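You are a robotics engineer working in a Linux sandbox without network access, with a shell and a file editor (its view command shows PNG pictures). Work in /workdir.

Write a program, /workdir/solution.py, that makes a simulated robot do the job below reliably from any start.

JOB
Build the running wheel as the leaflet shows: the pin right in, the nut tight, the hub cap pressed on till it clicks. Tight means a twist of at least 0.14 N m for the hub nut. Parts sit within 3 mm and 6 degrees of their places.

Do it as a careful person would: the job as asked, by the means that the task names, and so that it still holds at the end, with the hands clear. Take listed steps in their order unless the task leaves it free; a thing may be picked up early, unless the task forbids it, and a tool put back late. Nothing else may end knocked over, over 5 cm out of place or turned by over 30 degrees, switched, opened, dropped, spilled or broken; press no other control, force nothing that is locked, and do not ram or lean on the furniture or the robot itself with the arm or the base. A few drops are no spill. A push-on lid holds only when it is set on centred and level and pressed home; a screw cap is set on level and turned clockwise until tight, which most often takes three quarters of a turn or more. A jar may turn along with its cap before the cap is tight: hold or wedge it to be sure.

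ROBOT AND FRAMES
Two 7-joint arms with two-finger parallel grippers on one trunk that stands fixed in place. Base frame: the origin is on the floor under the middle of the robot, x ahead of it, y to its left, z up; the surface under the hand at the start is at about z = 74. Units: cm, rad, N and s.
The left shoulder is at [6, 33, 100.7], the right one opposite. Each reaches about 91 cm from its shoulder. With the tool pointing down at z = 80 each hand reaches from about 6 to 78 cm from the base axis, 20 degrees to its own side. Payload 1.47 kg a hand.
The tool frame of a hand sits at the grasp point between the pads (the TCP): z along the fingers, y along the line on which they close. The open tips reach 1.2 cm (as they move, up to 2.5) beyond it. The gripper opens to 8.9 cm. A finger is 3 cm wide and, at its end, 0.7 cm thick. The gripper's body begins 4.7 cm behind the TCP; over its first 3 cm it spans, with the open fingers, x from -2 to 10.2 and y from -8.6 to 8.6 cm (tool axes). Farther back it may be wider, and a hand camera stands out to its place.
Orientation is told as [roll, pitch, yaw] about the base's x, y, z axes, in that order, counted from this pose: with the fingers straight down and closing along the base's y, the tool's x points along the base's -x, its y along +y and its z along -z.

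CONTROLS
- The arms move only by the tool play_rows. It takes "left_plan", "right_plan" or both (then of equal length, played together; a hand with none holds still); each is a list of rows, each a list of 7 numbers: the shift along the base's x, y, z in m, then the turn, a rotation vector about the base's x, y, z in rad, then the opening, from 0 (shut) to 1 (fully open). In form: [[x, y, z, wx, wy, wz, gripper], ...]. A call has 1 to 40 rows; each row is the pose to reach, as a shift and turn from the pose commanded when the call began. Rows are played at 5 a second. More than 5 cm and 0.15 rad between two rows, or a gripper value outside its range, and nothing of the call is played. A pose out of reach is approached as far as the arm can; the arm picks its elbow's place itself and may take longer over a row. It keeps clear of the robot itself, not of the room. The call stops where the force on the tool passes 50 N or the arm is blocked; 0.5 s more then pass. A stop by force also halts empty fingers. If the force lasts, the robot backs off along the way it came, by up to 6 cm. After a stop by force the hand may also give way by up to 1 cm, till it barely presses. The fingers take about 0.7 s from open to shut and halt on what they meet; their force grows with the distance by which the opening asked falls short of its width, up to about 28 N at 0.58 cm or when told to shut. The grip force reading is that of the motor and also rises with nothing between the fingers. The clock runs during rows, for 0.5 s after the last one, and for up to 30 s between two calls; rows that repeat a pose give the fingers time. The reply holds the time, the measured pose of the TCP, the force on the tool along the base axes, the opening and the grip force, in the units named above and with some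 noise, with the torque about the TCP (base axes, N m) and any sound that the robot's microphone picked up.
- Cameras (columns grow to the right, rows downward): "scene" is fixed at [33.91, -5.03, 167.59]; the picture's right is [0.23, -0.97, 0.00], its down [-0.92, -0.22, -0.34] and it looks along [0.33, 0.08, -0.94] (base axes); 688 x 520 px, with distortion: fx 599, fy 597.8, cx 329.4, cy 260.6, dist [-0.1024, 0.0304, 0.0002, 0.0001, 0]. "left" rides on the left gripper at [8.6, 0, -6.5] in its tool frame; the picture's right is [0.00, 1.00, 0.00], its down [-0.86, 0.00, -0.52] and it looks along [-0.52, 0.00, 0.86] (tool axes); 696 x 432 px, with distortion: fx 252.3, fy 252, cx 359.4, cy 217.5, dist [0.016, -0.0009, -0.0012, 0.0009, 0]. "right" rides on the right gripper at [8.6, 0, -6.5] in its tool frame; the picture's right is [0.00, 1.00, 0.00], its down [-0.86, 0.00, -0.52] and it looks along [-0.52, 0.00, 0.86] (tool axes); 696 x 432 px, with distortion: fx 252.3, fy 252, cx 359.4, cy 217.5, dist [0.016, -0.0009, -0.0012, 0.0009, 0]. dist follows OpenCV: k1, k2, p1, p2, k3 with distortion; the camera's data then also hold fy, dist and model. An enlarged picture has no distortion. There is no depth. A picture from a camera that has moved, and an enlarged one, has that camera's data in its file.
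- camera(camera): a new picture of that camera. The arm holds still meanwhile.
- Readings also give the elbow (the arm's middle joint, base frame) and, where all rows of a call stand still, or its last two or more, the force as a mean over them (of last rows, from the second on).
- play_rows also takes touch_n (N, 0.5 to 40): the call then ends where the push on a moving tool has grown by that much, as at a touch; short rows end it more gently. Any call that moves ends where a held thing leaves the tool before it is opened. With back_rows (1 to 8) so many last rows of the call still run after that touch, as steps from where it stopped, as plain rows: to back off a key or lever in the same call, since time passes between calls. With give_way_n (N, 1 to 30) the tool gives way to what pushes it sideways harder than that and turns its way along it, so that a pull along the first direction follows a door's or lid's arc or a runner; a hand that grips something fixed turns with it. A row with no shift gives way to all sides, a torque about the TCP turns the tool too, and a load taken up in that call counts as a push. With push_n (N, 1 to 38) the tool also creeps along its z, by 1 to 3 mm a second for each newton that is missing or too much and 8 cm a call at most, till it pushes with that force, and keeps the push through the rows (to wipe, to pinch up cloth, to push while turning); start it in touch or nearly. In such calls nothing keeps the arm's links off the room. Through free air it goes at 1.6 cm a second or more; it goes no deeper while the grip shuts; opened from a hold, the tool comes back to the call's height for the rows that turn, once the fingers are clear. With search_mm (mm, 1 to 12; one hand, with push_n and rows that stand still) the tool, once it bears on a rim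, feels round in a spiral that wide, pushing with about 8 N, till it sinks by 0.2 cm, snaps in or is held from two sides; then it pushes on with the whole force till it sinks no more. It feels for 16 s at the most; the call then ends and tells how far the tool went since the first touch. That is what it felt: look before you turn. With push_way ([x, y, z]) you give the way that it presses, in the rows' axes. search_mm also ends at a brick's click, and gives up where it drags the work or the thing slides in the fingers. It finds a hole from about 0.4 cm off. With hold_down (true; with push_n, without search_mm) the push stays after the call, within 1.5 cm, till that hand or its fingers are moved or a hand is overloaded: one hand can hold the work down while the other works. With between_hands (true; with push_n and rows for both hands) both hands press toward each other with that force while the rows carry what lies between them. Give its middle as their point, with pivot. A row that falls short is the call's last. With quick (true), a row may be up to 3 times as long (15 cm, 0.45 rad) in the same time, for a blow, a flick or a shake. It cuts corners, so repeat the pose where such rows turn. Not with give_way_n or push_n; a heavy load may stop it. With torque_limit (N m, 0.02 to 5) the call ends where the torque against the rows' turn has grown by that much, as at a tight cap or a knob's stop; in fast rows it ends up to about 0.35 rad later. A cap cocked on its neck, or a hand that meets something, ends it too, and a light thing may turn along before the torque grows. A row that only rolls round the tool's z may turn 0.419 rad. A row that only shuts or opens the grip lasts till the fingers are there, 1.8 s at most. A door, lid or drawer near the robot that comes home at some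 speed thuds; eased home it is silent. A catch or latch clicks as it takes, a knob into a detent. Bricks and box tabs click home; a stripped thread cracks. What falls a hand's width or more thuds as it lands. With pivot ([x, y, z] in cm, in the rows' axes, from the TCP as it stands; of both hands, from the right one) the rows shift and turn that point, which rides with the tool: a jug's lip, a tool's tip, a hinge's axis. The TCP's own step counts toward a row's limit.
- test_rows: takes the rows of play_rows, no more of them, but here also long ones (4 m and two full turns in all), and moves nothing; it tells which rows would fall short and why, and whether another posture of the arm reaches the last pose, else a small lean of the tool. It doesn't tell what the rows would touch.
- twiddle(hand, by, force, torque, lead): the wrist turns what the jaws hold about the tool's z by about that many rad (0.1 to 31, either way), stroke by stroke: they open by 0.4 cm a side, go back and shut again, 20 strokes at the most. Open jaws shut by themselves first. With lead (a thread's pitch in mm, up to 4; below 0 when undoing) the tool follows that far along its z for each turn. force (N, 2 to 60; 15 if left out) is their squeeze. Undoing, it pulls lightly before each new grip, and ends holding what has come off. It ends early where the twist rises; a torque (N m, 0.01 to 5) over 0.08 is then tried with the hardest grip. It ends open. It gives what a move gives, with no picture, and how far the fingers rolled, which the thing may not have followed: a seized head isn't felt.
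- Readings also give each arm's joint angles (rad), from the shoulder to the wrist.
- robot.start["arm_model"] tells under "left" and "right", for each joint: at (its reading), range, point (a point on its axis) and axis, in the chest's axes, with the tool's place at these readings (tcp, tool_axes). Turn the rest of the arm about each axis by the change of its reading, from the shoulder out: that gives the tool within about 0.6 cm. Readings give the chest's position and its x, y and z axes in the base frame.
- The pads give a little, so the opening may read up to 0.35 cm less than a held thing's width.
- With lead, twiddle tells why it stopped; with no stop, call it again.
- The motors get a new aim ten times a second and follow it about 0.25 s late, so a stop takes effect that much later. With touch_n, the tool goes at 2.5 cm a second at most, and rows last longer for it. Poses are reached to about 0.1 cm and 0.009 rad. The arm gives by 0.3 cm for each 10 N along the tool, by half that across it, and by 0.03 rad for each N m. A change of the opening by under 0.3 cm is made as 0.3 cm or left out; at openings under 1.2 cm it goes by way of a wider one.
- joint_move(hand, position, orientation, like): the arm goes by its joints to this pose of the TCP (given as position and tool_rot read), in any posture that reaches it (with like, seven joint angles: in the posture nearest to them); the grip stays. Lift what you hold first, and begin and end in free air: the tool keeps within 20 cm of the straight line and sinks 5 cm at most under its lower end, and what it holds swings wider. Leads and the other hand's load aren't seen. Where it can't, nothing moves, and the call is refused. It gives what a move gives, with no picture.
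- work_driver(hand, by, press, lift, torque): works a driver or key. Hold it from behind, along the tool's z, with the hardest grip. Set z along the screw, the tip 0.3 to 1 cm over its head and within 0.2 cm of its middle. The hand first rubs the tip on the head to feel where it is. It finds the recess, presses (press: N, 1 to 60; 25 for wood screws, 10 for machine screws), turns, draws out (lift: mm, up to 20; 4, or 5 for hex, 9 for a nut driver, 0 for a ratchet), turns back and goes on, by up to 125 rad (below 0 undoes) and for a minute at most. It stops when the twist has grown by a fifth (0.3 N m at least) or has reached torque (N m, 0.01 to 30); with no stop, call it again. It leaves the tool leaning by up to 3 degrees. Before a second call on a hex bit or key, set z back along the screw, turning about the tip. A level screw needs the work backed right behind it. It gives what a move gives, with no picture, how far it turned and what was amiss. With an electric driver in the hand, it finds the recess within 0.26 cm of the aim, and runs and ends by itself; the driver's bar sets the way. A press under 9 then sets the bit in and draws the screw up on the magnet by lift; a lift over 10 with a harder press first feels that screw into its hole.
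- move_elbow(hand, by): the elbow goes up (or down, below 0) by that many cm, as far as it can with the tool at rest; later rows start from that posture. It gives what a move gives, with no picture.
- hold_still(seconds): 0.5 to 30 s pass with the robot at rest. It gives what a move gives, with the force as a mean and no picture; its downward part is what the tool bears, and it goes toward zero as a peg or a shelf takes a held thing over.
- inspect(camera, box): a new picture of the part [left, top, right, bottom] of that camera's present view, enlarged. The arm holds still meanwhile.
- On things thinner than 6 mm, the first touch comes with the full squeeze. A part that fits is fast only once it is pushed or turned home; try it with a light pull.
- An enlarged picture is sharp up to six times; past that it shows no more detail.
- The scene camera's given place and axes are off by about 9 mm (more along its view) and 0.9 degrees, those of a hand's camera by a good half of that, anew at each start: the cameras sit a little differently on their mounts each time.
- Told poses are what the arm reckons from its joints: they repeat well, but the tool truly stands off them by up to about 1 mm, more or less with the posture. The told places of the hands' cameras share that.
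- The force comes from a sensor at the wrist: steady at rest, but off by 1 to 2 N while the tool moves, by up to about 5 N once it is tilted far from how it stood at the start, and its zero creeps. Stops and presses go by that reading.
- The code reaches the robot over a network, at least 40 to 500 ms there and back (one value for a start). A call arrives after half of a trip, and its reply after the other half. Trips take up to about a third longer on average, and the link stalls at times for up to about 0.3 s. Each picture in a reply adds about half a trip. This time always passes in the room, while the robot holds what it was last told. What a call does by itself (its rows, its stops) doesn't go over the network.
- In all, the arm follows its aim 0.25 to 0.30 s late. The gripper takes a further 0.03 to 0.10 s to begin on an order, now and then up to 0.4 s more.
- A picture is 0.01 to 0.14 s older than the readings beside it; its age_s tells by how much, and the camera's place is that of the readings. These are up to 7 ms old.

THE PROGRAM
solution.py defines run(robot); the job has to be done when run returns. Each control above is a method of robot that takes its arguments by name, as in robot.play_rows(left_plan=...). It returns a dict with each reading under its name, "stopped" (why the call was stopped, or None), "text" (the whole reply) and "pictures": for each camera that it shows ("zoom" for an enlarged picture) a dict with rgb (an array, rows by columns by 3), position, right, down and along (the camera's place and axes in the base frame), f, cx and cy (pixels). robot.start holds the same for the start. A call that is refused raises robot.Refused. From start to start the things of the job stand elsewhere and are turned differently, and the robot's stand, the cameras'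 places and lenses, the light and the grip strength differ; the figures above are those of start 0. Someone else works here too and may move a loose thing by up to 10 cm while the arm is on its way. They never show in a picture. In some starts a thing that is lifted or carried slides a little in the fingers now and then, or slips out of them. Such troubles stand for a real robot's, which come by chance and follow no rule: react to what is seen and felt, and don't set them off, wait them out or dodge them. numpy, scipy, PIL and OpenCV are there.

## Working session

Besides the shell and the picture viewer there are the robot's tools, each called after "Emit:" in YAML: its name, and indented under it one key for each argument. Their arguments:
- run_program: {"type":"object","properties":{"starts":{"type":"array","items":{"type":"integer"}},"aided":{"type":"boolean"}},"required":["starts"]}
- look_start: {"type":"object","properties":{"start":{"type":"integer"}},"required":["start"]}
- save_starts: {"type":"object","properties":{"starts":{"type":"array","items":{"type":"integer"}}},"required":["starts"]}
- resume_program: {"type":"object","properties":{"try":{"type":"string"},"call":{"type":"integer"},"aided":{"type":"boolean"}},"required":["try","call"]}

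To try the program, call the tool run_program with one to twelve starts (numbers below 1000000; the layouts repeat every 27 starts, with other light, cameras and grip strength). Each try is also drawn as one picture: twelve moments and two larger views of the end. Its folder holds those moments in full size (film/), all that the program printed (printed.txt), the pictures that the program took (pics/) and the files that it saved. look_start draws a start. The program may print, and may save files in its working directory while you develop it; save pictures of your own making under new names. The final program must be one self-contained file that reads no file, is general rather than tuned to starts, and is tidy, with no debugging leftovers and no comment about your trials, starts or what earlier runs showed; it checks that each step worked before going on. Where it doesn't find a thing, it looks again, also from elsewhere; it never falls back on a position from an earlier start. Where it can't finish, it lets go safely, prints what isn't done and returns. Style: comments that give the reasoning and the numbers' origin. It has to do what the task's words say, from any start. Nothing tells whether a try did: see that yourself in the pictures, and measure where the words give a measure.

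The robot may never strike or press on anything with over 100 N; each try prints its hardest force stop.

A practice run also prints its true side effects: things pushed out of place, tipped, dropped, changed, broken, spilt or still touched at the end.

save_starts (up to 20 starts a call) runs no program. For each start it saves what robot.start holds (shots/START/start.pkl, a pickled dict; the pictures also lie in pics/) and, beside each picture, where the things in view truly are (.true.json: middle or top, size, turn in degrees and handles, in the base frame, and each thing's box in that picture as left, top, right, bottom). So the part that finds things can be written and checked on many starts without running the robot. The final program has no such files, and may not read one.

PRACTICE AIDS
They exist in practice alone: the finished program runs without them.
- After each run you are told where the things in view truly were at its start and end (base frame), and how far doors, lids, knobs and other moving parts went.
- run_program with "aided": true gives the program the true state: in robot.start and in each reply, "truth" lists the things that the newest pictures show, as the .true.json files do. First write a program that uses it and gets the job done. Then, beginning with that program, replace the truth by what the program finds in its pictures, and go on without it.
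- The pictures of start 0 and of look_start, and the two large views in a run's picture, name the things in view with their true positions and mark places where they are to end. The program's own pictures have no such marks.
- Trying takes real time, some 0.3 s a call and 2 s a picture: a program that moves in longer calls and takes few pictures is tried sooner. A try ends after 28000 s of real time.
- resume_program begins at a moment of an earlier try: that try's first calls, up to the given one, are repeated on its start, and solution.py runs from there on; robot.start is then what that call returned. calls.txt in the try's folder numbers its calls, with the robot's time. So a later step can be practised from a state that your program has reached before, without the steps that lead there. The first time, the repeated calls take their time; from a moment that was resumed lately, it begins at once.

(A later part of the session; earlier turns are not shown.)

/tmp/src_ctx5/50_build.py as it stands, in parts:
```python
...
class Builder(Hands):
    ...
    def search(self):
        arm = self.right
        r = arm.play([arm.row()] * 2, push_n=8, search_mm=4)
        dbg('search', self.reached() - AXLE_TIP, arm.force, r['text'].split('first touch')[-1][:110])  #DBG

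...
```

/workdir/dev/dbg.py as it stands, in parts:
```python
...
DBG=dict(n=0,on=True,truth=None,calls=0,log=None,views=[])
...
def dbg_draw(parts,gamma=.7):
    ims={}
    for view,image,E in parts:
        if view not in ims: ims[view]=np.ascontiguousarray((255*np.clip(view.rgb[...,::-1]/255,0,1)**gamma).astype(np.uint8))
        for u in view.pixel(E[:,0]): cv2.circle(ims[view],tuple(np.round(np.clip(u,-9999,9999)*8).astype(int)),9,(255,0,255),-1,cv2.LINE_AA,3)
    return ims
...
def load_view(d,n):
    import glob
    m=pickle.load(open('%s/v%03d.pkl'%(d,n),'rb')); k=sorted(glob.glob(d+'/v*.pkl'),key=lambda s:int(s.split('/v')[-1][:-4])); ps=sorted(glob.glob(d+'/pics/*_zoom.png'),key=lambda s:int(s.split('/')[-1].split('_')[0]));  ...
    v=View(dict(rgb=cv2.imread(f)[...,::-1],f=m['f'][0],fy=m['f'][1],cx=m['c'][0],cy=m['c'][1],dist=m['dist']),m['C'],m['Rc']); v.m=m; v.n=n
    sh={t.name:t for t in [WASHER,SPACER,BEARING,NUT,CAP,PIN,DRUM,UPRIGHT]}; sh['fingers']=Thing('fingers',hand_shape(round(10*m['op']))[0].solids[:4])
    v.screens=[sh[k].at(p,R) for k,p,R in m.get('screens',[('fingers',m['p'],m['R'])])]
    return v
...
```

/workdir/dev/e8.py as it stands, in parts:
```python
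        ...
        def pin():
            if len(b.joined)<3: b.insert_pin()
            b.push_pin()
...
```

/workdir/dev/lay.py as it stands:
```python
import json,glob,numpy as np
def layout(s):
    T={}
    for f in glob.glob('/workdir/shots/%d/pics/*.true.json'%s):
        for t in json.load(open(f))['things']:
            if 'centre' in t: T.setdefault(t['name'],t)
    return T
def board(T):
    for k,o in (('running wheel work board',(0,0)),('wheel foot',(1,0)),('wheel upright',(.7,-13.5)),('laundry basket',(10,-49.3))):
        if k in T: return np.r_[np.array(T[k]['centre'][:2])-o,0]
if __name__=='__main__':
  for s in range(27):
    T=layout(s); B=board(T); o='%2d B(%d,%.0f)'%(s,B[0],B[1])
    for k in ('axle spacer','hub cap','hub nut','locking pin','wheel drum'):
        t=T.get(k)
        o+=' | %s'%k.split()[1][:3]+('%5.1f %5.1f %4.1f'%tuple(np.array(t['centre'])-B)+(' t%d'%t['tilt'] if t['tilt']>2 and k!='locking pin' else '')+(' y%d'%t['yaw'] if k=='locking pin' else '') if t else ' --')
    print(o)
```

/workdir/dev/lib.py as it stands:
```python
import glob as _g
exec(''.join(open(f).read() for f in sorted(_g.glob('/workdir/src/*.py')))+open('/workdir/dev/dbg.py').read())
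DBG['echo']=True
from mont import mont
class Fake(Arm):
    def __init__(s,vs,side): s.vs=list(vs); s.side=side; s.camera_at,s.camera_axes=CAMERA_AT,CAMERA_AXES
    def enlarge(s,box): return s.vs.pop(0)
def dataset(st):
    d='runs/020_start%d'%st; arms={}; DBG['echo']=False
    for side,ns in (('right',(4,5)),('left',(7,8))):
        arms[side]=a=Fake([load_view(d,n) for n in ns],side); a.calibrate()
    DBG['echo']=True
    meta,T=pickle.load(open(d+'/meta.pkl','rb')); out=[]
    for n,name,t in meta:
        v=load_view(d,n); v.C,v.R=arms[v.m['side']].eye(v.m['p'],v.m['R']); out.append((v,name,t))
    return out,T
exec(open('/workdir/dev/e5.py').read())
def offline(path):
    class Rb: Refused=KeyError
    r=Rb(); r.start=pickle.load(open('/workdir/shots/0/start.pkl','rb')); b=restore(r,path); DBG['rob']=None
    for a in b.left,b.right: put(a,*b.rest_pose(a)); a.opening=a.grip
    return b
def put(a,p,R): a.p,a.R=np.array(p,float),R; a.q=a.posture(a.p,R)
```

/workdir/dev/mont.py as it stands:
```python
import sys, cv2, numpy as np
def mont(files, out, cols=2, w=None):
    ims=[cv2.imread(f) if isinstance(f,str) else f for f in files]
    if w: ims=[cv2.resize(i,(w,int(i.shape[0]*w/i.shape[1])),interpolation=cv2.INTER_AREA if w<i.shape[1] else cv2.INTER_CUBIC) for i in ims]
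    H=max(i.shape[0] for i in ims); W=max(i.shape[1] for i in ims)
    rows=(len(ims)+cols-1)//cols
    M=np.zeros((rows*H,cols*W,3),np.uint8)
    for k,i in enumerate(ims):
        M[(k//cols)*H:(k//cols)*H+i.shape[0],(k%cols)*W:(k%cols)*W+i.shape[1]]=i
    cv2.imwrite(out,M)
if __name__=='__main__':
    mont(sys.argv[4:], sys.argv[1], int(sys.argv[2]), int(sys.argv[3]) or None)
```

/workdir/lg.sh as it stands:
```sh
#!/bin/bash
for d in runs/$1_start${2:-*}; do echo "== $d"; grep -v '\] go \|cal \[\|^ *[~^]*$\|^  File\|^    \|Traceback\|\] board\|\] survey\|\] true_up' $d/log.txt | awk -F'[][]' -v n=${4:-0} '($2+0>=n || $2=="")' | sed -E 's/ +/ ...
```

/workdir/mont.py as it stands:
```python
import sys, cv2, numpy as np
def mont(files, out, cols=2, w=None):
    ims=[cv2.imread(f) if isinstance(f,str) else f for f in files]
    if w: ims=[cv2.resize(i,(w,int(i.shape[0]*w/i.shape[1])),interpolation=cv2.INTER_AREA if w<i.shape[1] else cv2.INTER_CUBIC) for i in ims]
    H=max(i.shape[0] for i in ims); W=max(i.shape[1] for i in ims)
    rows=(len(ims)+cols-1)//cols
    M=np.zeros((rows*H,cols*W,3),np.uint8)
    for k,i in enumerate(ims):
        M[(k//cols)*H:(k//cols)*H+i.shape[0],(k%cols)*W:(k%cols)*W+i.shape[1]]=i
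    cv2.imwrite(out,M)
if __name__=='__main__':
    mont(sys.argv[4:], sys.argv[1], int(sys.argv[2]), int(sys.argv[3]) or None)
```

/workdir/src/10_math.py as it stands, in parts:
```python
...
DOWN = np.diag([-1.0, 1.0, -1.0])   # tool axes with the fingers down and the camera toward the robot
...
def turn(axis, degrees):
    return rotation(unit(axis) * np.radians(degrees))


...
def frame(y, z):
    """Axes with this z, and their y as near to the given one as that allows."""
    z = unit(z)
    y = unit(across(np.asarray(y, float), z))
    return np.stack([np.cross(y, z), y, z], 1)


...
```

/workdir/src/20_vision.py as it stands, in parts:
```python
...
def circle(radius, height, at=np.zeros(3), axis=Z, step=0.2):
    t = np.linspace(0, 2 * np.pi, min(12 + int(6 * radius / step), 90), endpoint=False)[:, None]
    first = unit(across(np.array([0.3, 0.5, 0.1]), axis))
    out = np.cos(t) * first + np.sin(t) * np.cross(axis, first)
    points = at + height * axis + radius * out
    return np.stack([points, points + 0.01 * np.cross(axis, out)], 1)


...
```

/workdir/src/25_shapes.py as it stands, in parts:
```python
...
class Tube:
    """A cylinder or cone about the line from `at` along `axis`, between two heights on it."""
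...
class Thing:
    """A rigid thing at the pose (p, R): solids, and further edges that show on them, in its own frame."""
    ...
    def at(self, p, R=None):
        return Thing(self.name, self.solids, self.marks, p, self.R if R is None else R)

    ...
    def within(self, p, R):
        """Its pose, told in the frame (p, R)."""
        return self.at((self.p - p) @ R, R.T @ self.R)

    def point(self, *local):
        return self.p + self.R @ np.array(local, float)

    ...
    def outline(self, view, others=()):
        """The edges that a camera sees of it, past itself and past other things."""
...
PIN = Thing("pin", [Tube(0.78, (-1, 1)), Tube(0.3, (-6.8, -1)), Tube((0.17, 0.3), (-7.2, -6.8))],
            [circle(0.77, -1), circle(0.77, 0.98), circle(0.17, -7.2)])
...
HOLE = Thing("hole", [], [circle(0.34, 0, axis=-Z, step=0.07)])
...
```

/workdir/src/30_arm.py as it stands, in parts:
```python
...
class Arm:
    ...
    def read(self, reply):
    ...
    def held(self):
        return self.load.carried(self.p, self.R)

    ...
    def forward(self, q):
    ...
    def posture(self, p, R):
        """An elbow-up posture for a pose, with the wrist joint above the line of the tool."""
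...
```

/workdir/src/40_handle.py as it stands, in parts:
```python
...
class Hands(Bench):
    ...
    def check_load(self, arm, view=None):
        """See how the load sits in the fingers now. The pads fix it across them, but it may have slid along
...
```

```bash
cd /workdir && python3 - <<'E'
import re,pickle,numpy as np,sys
sys.path.insert(0,'dev')
from lib import *
from lay import layout,board
class Rb: Refused=KeyError
for s in range(27):
    r=Rb(); r.start=pickle.load(open('shots/%d/start.pkl'%s,'rb')); a=Arm(r,'right'); by=board(layout(s))[1]
    q=a.posture(np.array([45,-10,100.]),DOWN); e=[a.forward(x)[2][3] for x in np.linspace(a.q,q,20)]
    if by>13 or s<2: print(s,round(by,1),r.start['right_elbow'],e[0],a.q,'min',min(x[1] for x in e).round(1))
print(a.points,a.axes)
for l in open('runs/035_start32/moves.txt'):
    m=re.match(r'\[(\d+)\] \S+ r p\[([^\]]*)\].*q\[([^\]]*)\] el\[([^\]]*)\]',l)
    if m and 85<int(m[1])<135: print(m[1],m[2],'|',m[3][:18],'|',m[4])
E
```

```text
0 9.3 [10.39, -39.5, 129.42] [ 10.44 -39.54 129.4 ] [ 1.47 -0.26 -1.29  2.01 -0.27  1.21 -2.86] min -39.5
1 9.3 [3.7, -40.9, 129.3] [  3.69 -40.93 129.31] [ 0.97 -0.42 -0.52  2.11 -0.21  1.41 -2.61] min -40.9
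3 14.3 [6.81, -35.31, 130.4] [  6.79 -35.32 130.35] [ 0.64 -0.18 -0.46  2.13 -0.09  1.18 -2.93] min -35.3
6 14.3 [0.29, -35.29, 129.8] [  0.27 -35.29 129.84] [ 0.35 -0.39 -0.03  2.19 -0.01  1.34 -2.81] min -35.3
11 14.3 [4.19, -36.3, 130.2] [  4.21 -36.31 130.23] [ 0.7  -0.29 -0.26  2.06 -0.08  1.36 -2.68] min -36.3
12 14.3 [3.59, -36.1, 130.22] [  3.62 -36.08 130.22] [ 0.62 -0.3  -0.21  2.12 -0.07  1.32 -2.7 ] min -36.1
18 14.3 [5.6, -36.42, 130.29] [  5.56 -36.42 130.27] [ 0.85 -0.26 -0.37  2.   -0.1   1.39 -2.64] min -36.4
21 14.3 [3.19, -36.11, 130.2] [  3.26 -36.14 130.17] [ 0.6  -0.31 -0.2   2.11 -0.06  1.34 -2.71] min -36.1
23 14.3 [0.2, -35.42, 129.8] [  0.18 -35.36 129.79] [ 0.35 -0.39 -0.04  2.17 -0.02  1.36 -2.82] min -35.4
[[  5.99 -33.   100.7 ]
 [  5.99 -33.   100.7 ]
 [ -3.94 -42.91 126.42]
 [  0.54 -41.42 128.72]
 [ 32.7  -27.37 129.84]
 [ 32.7  -27.37 129.84]
 [ 39.54 -24.02 120.15]] [[ 0.    0.    1.  ]
 [-0.71  0.71  0.  ]
 [-0.34 -0.34  0.88]
 [-0.4   0.9   0.19]
 [ 0.88  0.43 -0.19]
 [-0.44  0.9  -0.  ]
 [ 0.   -0.   -1.  ]]
86  40.41 -11.2   88.78 |  0.57 -0.31 -0.01  | 2.7, -35.2, 130.21
88 46.88 -7.08 91.12 |  0.56  0.11  0.    | 13.01, -28.5, 129.29
89 46.84 -7.09 91.09 |  0.56  0.1   0.    | 13.01, -28.58, 129.31
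91 46.84 -7.09 91.09 |  0.56  0.1   0.    | 13.01, -28.58, 129.31
92 45.55 -2.58 83.76 |  0.68  0.27 -0.02  | 16.11, -24.99, 127.49
93 45.55 -2.56 83.78 |  0.68  0.27 -0.02  | 16.11, -24.99, 127.49
95 45.61 -2.52 80.29 |  0.68  0.34 -0.02  | 17.49, -23.89, 126.6
96 45.61 -2.52 76.77 |  0.68  0.42 -0.02  | 18.99, -22.6, 125.41
97 45.6  -2.53 76.75 |  0.68  0.42 -0.02  | 18.99, -22.6, 125.41
98 45.57 -2.55 78.26 |  0.68  0.38 -0.02  | 18.31, -23.21, 125.9
99 45.56 -2.53 84.77 |  0.68  0.25 -0.02  | 15.69, -25.31, 127.8
100 45.58 -2.51 84.75 |  0.68  0.25 -0.02  | 15.69, -25.31, 127.8
102 36.08 -4.56 83.99 | 0.63 0.03 0.12 2.4 | 10.51, -28.88, 129.8
103 36.08 -4.59 78.13 | 0.72 0.17 0.03 2.4 | 13.5, -26.11, 128.69
104 36.14 -4.56 77.04 | 0.72 0.2  0.03 2.4 | 14.2, -25.6, 128.3
105 36.08 -4.58 76.94 | 0.72 0.21 0.03 2.4 | 14.3, -25.5, 128.3
106 36.07 -4.61 83.92 | 0.72 0.03 0.04 2.4 | 10.39, -28.88, 129.81
107 34.34 -9.89 88.25 |  0.69 -0.47 -0.01  | -0.6, -38.51, 129.21
108 34.32 -9.89 88.25 |  0.69 -0.47 -0.01  | -0.6, -38.51, 129.21
110 40.08 -5.15 91.   |  0.68 -0.03  0.01  | 9.4, -30.18, 130.1
111 40.05 -5.14 91.02 |  0.68 -0.03  0.01  | 9.4, -30.18, 130.1
113  41.98 -20.03 102.94 |  0.36 -0.32 -0.01  | 1.9, -34.6, 130.11
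122 51.69  0.49 90.46 |  0.94  0.4   0.03  | 15.4, -19.79, 125.59
123 51.69  0.49 90.45 |  0.94  0.4   0.03  | 15.4, -19.79, 125.59
125 50.81 11.52 87.47 |  1.11  0.67  0.01  | 15.91, -13.0, 120.39
126 50.81 11.47 87.48 |  1.1   0.67  0.01  | 15.91, -13.0, 120.39
128 51.37  9.41 88.52 |  1.09  0.61 -0.    | 15.8, -14.31, 121.71
129 51.37  9.41 88.54 |  1.09  0.61 -0.    | 15.8, -14.39, 121.81
130 57.45  9.35 88.39 |  1.    0.68 -0.04  | 18.3, -14.1, 120.1
131 58.41  9.33 88.43 |  0.99  0.69 -0.05  | 18.71, -14.1, 119.91
132 51.43  9.33 88.49 |  1.07  0.61  0.01  | 16.01, -14.5, 121.79
133 51.43  9.32 88.49 |  1.07  0.61  0.01  | 16.01, -14.5, 121.79
134 51.46  9.4  88.43 |  1.07  0.61  0.01  | 16.01, -14.5, 121.79
```

```bash
cd /workdir && ./lg.sh 035 42 170 114 | sed -n '2,26p;36,44p'; grep -h '^\[1\(2[5-9]\|3[0-2]\)\]' runs/035_start42/moves.txt | cut -c1-110; rm -f v/a.png; d=runs/035_start42; ls $d/f1[2-6]*.jpg $d/f23*.jpg | tr '\n' ' '
```

```text
[114] above pin [46.68 -8.89 74.83] tilt 97.3 yaw -140.9 share 0.80 err [ 0.26 0.15 -0.08] (7 yaw -141.0)
[121] load pin [0.16 0. 2.48] moved [-0.1 0. 0.03] turned [-0. -2.92 0.31] share 0.91 op 1.57 n 1
[122] held [-2.59 0.39 13.3 ]
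[129] load pin [0.17 0.01 2.48] moved [ 0.01 0. -0. ] turned [0.03 0.09 0.1 ] share 0.89 op 1.57 n 1
[129] hole [68.12 6.04 77.75] [-0.17 -0.08 0.05] 1.00
[131] pin out 5.97 [ 0.1 -0.5 0.3]
[134] load pin [0.18 0.01 2.47] moved [ 0. 0. -0.01] turned [-0.11 -0.37 -0.3 ] share 0.88 op 1.57 n 1
[134] hole [68.14 6. 77.76] [ 0.02 -0.04 0.01] 1.00
[138] pin out 5.94 [ 0. -0.6 0.1]
[141] load pin [0.19 0.01 2.46] moved [ 0.01 -0. -0.01] turned [-0.05 -0.05 -0.15] share 0.92 op 1.57 n 1
[141] hole [68.2 5.96 77.77] [ 0.05 -0.04 0.01] 1.00
[143] pin out 5.90 [ 0.3 -0.4 0.4]
[144] TROUBLE the pin did not go into its hole
[151] load pin [0.2 0.01 2.46] moved [ 0.01 -0. -0.01] turned [ 0.04 -0.01 0.1 ] share 0.92 op 1.57 n 1
[151] hole [68.21 6.02 77.76] [-0.23 -0.02 0.06] 1.00
[153] pin out 6.01 [ 0.1 -0.6 0.3]
[156] load pin [0.2 0.01 2.46] moved [-0. 0. -0.] turned [-0.06 -0.21 -0.16] share 0.88 op 1.57 n 1
[156] hole [68.2 5.98 77.76] [-0.01 -0.04 0. ] 1.00
[160] pin out 5.95 [ 0.3 -0.7 0.1]
[163] load pin [0.2 0.01 2.45] moved [ 0. -0. -0.] turned [0.01 0.09 0.03] share 0.93 op 1.57 n 1
[163] hole [68.21 5.95 77.76] [ 0.02 -0.04 -0. ] 1.00
[167] pin out 5.89 [ 0.2 -0.4 0.3]
[168] TROUBLE the pin did not go into its hole
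[184] examine pin [40.29 -4.84 75.01] tilt 84.3 yaw -0.3 share 0.85 err [ 0.01 -0.03 0.1 ] (5 yaw 0.0)
[184] grip pin z [-0.28 0. -0.96] y [-0.01 -1. 0. ] depth 0.40 gap 1.40
[227] held [-3.2 1.98 13.35]
[234] load pin [0.29 0.01 2.14] moved [-0.03 0. 0.03] turned [ 0.02 -0.08 0.04] share 0.92 op 1.57 n 1
[234] hole [68.35 5.89 77.78] [-0.1 -0.09 0.08] 0.95
[238] pin out 0.77 [ 0. -3.2 0.7]
[242] pin pushed -0.03 [-1.6 -6.6 2.1]
[246] pin seen 0.98
[247] SAVED s2
[253] examine cap [ 50.89 -26.04 74.92] tilt 89.9 yaw -83.2 share 0.92 err [-0.01 -0.14 0.02] (89 yaw 8.0)
[253] grip cap z [-0.05 0.42 -0.91] y [-0.99 -0.12 0. ] depth 0.42 gap 1.40
[125] 193.7 r p[68.24 -4.04 88.64] z[-0.    0.32 -0.95] y[-1. -0.  0.] op 1.57 F[0.24 0.44 0.19] T[-0.07  0.02
[127] 198.3 r p[68.25 -3.12 79.86] z[-0.    0.32 -0.95] y[-1. -0.  0.] op 1.57 F[0.6 0.3 0.3] T[-0.06  0.06  0
[128] 199.5 r p[68.27 -3.14 79.91] z[-0.    0.32 -0.95] y[-1. -0.  0.] op 1.57 F[0.49 0.35 0.24] T[-0.06  0.06
[130] 201.2 r p[68.11 -2.2  80.11] z[-0.    0.33 -0.94] y[-1.   -0.01 -0.  ] op 1.57 F[0.6 0.2 0.1] T[-0.04  0
[131] 203.0 r p[68.21 -1.58 80.13] z[-0.    0.33 -0.94] y[-1.   -0.01 -0.  ] op 1.57 F[ 0.1 -0.5  0.3] T[-0.04
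[132] 204.3 r p[68.07 -3.13 79.95] z[-0.01  0.33 -0.94] y[-1.   -0.01  0.  ] op 1.57 F[0.6 0.9 0.2] T[-0.1   0
runs/035_start42/f121.jpg runs/035_start42/f126.jpg runs/035_start42/f129.jpg runs/035_start42/f134.jpg runs/035_start42/f141.jpg runs/035_start42/f148.jpg runs/035_start42/f151.jpg runs/035_start42/f156.jpg runs/035_start42/f163.jpg runs/035_start42/f231.jpg runs/035_start42/f234.jpg 
```

```bash
cd /workdir && cat > /tmp/p.py <<'E'
import sys; sys.path.insert(0,'/workdir/dev')
from lib import *
import re
ims=[]
for d,n in (('runs/035_start42',129),('runs/035_start42',134),('runs/035_start42',234),('runs/035_start8',132)):
    v=load_view(d,n); pin=[t for t in v.screens if t.name=='pin'][0]
    m=re.search(r'\[%d\] hole \[([^\]]*)\]'%n,open(d+'/log.txt').read()); h=HOLE.at(np.array(m[1].split(),float),turn(X,90))
    im=dbg_draw([(v,None,pin.outline(v)),(v,None,h.outline(v))])[v]; raw=np.ascontiguousarray((255*(v.rgb[...,::-1]/255)**.7).astype(np.uint8))
    print(im.shape,pin.point(0,0,-7.2),h.p,pin.R[:,2])
    ims.append(np.hstack([raw,im]))
cv2.imwrite('v/a.png',np.vstack([cv2.resize(i,(1400,int(1400*i.shape[0]/i.shape[1]))) for i in ims[::2]]))
E
python3 /tmp/p.py
```

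```text
(434, 696, 3) [68.3   4.71 77.5 ] [68.12  6.04 77.75] [-0. -1.  0.]
(434, 696, 3) [68.01  4.68 77.55] [68.14  6.   77.76] [ 0. -1. -0.]
(434, 696, 3) [68.38  4.57 77.53] [68.35  5.89 77.78] [-0. -1. -0.]
(434, 696, 3) [68.23  4.65 77.54] [68.13  6.26 77.73] [ 0.01 -1.   -0.  ]
```

View /workdir/v/a.png

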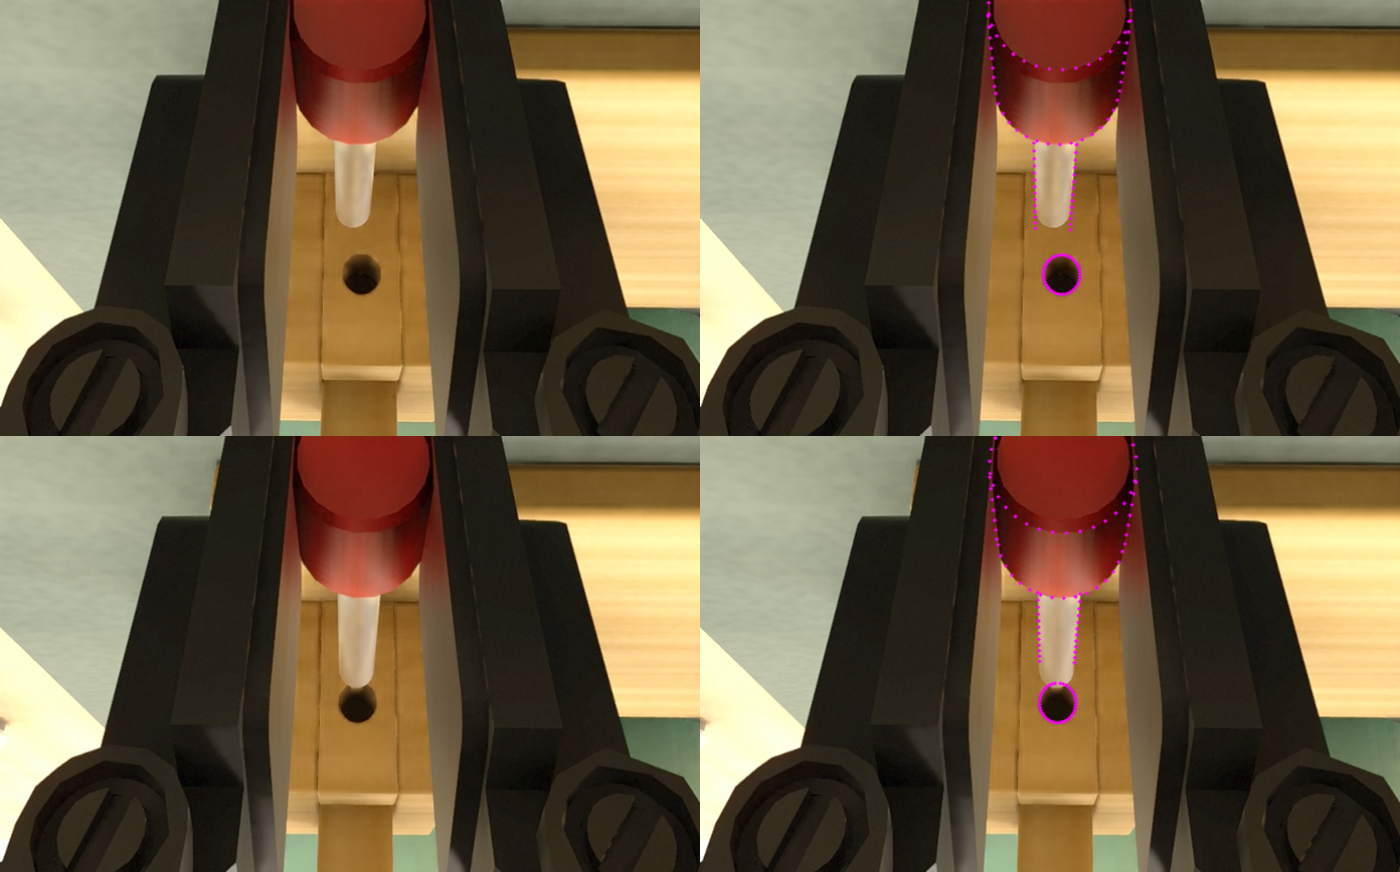

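```bash
cd /workdir && cat src/20_vision.py | sed -n 1,161p | grep -v '^\s*$' | cut -c1-170 | sed -n 1,150p
```

```text
# ---------------------------------------------------------------- pictures and edge fitting
FAINT = 0.07     # the least step in tone, per pixel, that is an edge and not grain
def blur(image, sigma=1.0):
    return cv2.GaussianBlur(image, (0, 0), sigma)
def sample(image, uv):
    uv = np.clip(uv, -9999, 9999).astype(np.float32)
    return cv2.remap(image, uv[..., 0], uv[..., 1], cv2.INTER_LINEAR, borderMode=cv2.BORDER_REPLICATE)
class View:
    """A picture with its camera: place C and axes R (columns: right, down, along)."""
    def __init__(self, picture, C, R):
        self.rgb = picture["rgb"].astype(np.float32)
        self.f = np.array([picture["f"], picture.get("fy", picture["f"])])
        self.c = np.array([picture["cx"], picture["cy"]])
        self.dist = np.array(picture.get("dist", np.zeros(5)), float)
        self.C, self.R = C, R
        self.screens = []       # the fingers and their load, where they were when the picture was taken
        self.tones = blur(np.sqrt(self.rgb))   # the root lets edges in shadow count as well
    def pixel(self, points):
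        q = (np.asarray(points, float) - self.C) @ self.R
        x, y = q[..., 0] / np.maximum(q[..., 2], 0.3), q[..., 1] / np.maximum(q[..., 2], 0.3)
        k1, k2, p1, p2 = self.dist[:4]
        rr = np.minimum(x * x + y * y, 4)
        k = 1 + k1 * rr + k2 * rr * rr
        return np.stack([x * k + 2 * p1 * x * y + p2 * (rr + 2 * x * x),
                         y * k + 2 * p2 * x * y + p1 * (rr + 2 * y * y)], -1) * self.f + self.c
    def shows(self, uv, margin=3):
        rows, columns = self.rgb.shape[:2]
        return ((uv[..., 0] >= margin) & (uv[..., 0] < columns - margin)
                & (uv[..., 1] >= margin) & (uv[..., 1] < rows - margin))
    def ray(self, uv):
        uv = np.asarray(uv, float)
        K = np.array([[self.f[0], 0, self.c[0]], [0, self.f[1], self.c[1]], [0, 0, 1]])
        flat = cv2.undistortPoints(uv.reshape(-1, 1, 2), K, self.dist).reshape(uv.shape)
        return unit(np.concatenate([flat, np.ones(uv.shape[:-1] + (1,))], -1) @ self.R.T)
    def at_height(self, uv, z):
        ray = self.ray(uv)
        return self.C + ray * ((z - self.C[2]) / np.minimum(ray[..., 2], -1e-3))[..., None]
    def dulled(self, point):
        """The tones without the glints on steel about that point, which would outshine its true edges."""
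        kernel = cv2.getStructuringElement(cv2.MORPH_ELLIPSE, (int(0.36 * self.scale(point)) | 1,) * 2)
        return cv2.morphologyEx(self.tones, cv2.MORPH_OPEN, kernel)
    def scale(self, point):
        """Pixels to the centimetre at that point."""
        return self.f[0] / max((point - self.C) @ self.R[:, 2], 0.3)
# An outline is an array of samples, each of two points: one on the edge and one a little further along it.
def segment(a, b, n=20):
    a, b = np.array(a, float), np.array(b, float)
    points = a + (np.arange(n)[:, None] + 0.5) / n * (b - a)
    return np.stack([points, points + 0.01 * unit(b - a)], 1)
def circle(radius, height, at=np.zeros(3), axis=Z, step=0.2):
    t = np.linspace(0, 2 * np.pi, min(12 + int(6 * radius / step), 90), endpoint=False)[:, None]
    first = unit(across(np.array([0.3, 0.5, 0.1]), axis))
    out = np.cos(t) * first + np.sin(t) * np.cross(axis, first)
    points = at + height * axis + radius * out
    return np.stack([points, points + 0.01 * np.cross(axis, out)], 1)
def normals(view, outline):
    """The samples' pixels and the outline's normals there, to the left of its course."""
    uv = view.pixel(outline)
    return uv[..., 0, :], unit(uv[..., 1, :] - uv[..., 0, :])[..., ::-1] * [1, -1]
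def strength(change):
    """In a colour picture any change is an edge; in a grey one only a rise along the normal."""
    return np.linalg.norm(change, axis=2) if change.ndim == 3 else np.maximum(-change, 0)
def nearest_edges(image, uv, normal, reach):
    """For each sample, the best edge within `reach` pixels along its normal, and that edge's strength."""
    steps = np.arange(-reach - 1, reach + 2)
    along = normal[:, ::-1] * [1.5, -1.5]      # averaging along the edge quiets the grain
    profile = sum(sample(image, (uv + k * along)[:, None] + normal[:, None] * steps[:, None]) for k in (-1, 0, 1))
    slope, steps = strength(profile[:, :-2] - profile[:, 2:]) / 6, steps[1:-1]
    peak = np.zeros(slope.shape, bool)
    peak[:, 1:-1] = (slope[:, 1:-1] >= slope[:, :-2]) & (slope[:, 1:-1] > slope[:, 2:])
    j = np.clip(np.argmax(peak * np.sqrt(slope) * np.exp(-0.8 * (steps / reach) ** 2), 1), 1, 2 * reach - 1)
    i = np.arange(len(uv))
    a, b, c = slope[i, j - 1], slope[i, j], slope[i, j + 1]
    offset = steps[j] + np.clip(0.5 * (a - c) / np.minimum(a - 2 * b + c, -1e-9), -1, 1)
    return uv + normal * offset[:, None], b * peak[i, j]
def support(view, image, outlines, step):
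    """How much edge there is under each of many trial outlines, which lie about `step` cm apart."""
    uv, normal = normals(view, outlines[:, ::1 + outlines.shape[1] // 120])
    width = max(1.0, 0.6 * step * view.scale(outlines[0, 0, 0]))
    soft, normal = blur(image, width), (width + 0.7) * normal
    slope = strength(sample(soft, uv - normal) - sample(soft, uv + normal)) * view.shows(uv)
    return np.sqrt(np.minimum(slope / (np.percentile(slope, 97) + 1e-6), 1)).mean(1)
def best_shift(views, images, outlines, axes, sweep):
    """The shift, of up to `sweep` cm along each of `axes`, that lays the outlines on the most edge."""
    sweep = np.array(sweep, float)
    free = sweep[sweep > 0]
    step = (np.prod(2 * free) / 7 ** (1 + len(free))) ** (1 / len(free))
    shifts = np.stack(np.meshgrid(*[np.linspace(-s, s, 1 + int(2 * s / step + 0.9)) for s in sweep]), -1).reshape(-1, 3)
    return shifts[np.argmax(sum(support(view, image, outline + (shifts @ axes.T)[:, None, None], step)
                                for view, image, outline in zip(views, images, outlines)))]
def locate(views, edges, pose, slack, axes=np.eye(3), sweep=None, reaches=(12, 7, 4, 3), image=None):
    """Fit a rigid thing to the edges in some views. edges(view, p, R) is its outline at a pose. slack tells
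    how far the true pose may be from the given one: cm along `axes`, then degrees about them. With sweep,
    that many cm along each axis are searched first. Returns the pose, and the share of the outline that
    lies on an edge in the picture."""
    sigma, x = np.r_[slack[:3], np.radians(slack[3:])] + 1e-5, np.zeros(6)
    images = [view.tones if image is None else image(view) for view in views]
    def posed(x):
        return pose[0] + axes @ x[:3], rotation(axes @ x[3:]) @ pose[1]
    if sweep is not None:
        x[:3] = best_shift(views, images, [edges(view, *pose) for view in views], axes, sweep)
    for reach in reaches:
        (p, R), aims = posed(x), []
        for view, picture in zip(views, images):
            outline = edges(view, p, R)
            uv, normal = normals(view, outline)
            found, power = nearest_edges(picture, uv, normal, reach)
            weight = np.minimum(power / max(0.4 * np.median(power), FAINT), 1) ** 2
            aims.append(((outline[:, 0] - p) @ R, found, normal, weight * view.shows(uv), view.shows(uv)))
        weight, shown = [np.concatenate([aim[k] for aim in aims]) for k in (3, 4)]
        def misses(x):
            p, R = posed(x)
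            return np.concatenate([((view.pixel(p + points @ R.T) - found) * normal).sum(1)
                                   for view, (points, found, normal, _, _) in zip(views, aims)])
        for _ in range(3):
            miss = misses(x)
            J = np.stack([(misses(x + 1e-4 * step) - miss) / 1e-4 for step in np.eye(6)], 1)
            # Cauchy weights; neighbouring samples err alike, so five of them count as one.
            W = 0.2 * weight / (max(0.6, reach / 5) ** 2 + miss ** 2)
            x = x - np.linalg.solve(J.T @ (J * W[:, None]) + np.diag(sigma ** -2.0), J.T @ (W * miss) + x / sigma ** 2)
    near = max(1.5, 0.045 * views[0].scale(pose[0]))       # pixels; chamfers and knurls stray about half a millimetre
    share = np.sum((np.abs(misses(x)) < near) & (weight > 0.5)) / max(shown.sum(), 0.6 * len(shown))
    dbg_fit(views, edges, posed(x), share)  #DBG
    return posed(x), float(share)
```

```bash
cd /workdir && cat > dev/t10.py <<'E'
import sys,re,glob; sys.path.insert(0,'/workdir/dev')
from lib import *
import lib
DBG['echo']=False
class A(Arm):
    def __init__(s,v,load): s.p,s.R,s.opening,s.load=v.m['p'],v.m['R'],v.m['op'],load
class H(Hands):
    def __init__(s): pass
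    def set_down(s,a): pass
def variants():
    m=[circle(0.77, -1), circle(0.77, 0.98), circle(0.17, -7.2)]
    yield Thing('pin',PIN.solids,m)
    for r,z in ((.3,-6.8),(.3,-6.95)):
        yield Thing('pin',[Tube(0.78, (-1, 1)), Tube(0.3, (z, -1)), Tube((0.17, 0.3), (-7.2, z))],m+[circle(r,z,step=.05)])
ims=[]
for d in sorted(glob.glob('runs/03[45]*')):
    log=open(d+'/log.txt').read()
    for m in re.finditer(r'\[(\d+)\] load pin.*?(?=pin out (\S+))',log,re.S):
      for n in re.findall(r'\[(\d+)\] load pin',m[0]):
        v=load_view(d,int(n)); old=[t for t in v.screens if t.name=='pin'][0]; o=''
        for sh in variants():
            a=A(v,sh.at(old.p,old.R).within(v.m['p'],v.m['R'])); t0=a.held().point(0,0,-7.2)
            try: H().check_load(a,v)
            except Trouble: o+=' BAD'
            o+='  %s'%((a.held().point(0,0,-7.2)-t0)@frame(a.R[:,1],old.R[:,2]))
        print(d[5:],n,m[2],o)
E
python3 dev/t10.py
```

```text
034_start32 92 0.83   [-1.41 -0.01  0.03]  [-1.32 -0.01  0.02]  [-0.1   0.   -0.06]
034_start32 133 0.83   [ 0.04 -0.03  0.08]  [ 0.1  -0.04  0.04]  [ 0.07 -0.04  0.06]
034_start32 139 0.83   [ 0.09  0.   -0.05]  [ 0.08  0.   -0.02]  [ 0.04  0.01 -0.  ]
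034_start41 114 0.76   [-0.01  0.01  0.05]  [-0.    0.01  0.06]  [-0.23  0.01  0.06]
034_start41 156 0.76   [ 0.01  0.04 -0.08]  [ 0.11  0.04 -0.1 ]  [ 0.07  0.05 -0.09]
034_start41 163 0.76   [ 0.09  0.   -0.07]  [ 0.11  0.   -0.  ]  [0.07 0.   0.01]
034_start42 139 0.67   [-0.3   0.04  0.05]  [-0.38  0.04 -0.01]  [-0.26  0.04  0.08]
034_start42 163 0.67   [-0.07  0.06 -0.03]  [ 0.01  0.11 -0.02]  [-0.02  0.11 -0.02]
034_start42 170 0.67   [ 0.07  0.03 -0.06]  [ 0.07  0.04 -0.05]  [ 0.04  0.04 -0.04]
034_start53 124 0.90   [-0.02 -0.03 -0.07]  [ 0.16 -0.03 -0.09]  [ 0.11 -0.03 -0.09]
034_start53 130 0.90   [ 0.06  0.01 -0.03]  [ 0.2   0.02 -0.03]  [ 0.15  0.02 -0.03]
034_start7 109 0.79   [-0.04 -0.04  0.07]  [-0.01 -0.04  0.05]  [-0.03 -0.04  0.07]
034_start7 115 0.79   [-0.04 -0.01 -0.16]  [-0.02 -0.   -0.06]  [-0.05 -0.01 -0.08]
035_start27 178 0.83   [ 0.2   0.02 -0.05]  [ 0.04  0.02 -0.01]  [ 0.11  0.02 -0.02]
035_start27 185 0.83   [ 0.09 -0.02 -0.03]  [ 0.16 -0.03 -0.05]  [ 0.13 -0.03 -0.03]
035_start32 101 0.75   [-1.36 -0.01 -0.03]  [-1.36 -0.01 -0.03]  [-0.1  0.  -0.1]
035_start32 154 0.75   [-0.13  0.06 -0.07]  [-0.01  0.06 -0.07]  [-0.06  0.06 -0.07]
035_start32 161 0.75   [ 0.   -0.   -0.03]  [ 0.1   0.   -0.02]  [ 0.05  0.01 -0.03]
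035_start42 121 5.97   [ 0.38 -0.03 -0.11]  [ 0.03 -0.03  0.01]  [-0.   -0.02  0.02]
035_start42 129 5.97   [-0.01 -0.01  0.01]  [-0.38  0.01 -0.02]  [-0.41  0.01 -0.  ]
035_start42 134 5.94   [0.05 0.04 0.01]  [-0.32  0.06 -0.04]  [-0.35  0.06 -0.02]
035_start42 141 5.90   [0.01 0.02 0.01]  [-0.36  0.02 -0.03]  [-0.39  0.03 -0.01]
035_start42 151 6.01   [ 0.01 -0.01  0.01]  [-0.36 -0.   -0.02]  [-0.39 -0.   -0.  ]
035_start42 156 5.95   [0.03 0.02 0.  ]  [-0.34  0.03 -0.03]  [-0.37  0.03 -0.  ]
035_start42 163 5.89   [-0.01 -0.01  0.  ]  [-0.36  0.   -0.03]  [-0.39  0.   -0.01]
035_start42 226 0.77   [-0.06 -0.02 -0.05]  [ 0.02 -0.03 -0.05]  [-0.01 -0.03 -0.05]
035_start42 234 0.77   [-0.01 -0.   -0.04]  [ 0.09 -0.   -0.07]  [ 0.05 -0.   -0.06]
035_start8 125 0.78   [-0.01  0.04 -0.  ]  [ 0.03  0.05 -0.02]  [-0.    0.05 -0.  ]
035_start8 132 0.78   [ 0.03  0.   -0.06]  [ 0.11  0.02 -0.08]  [ 0.07  0.02 -0.06]
```

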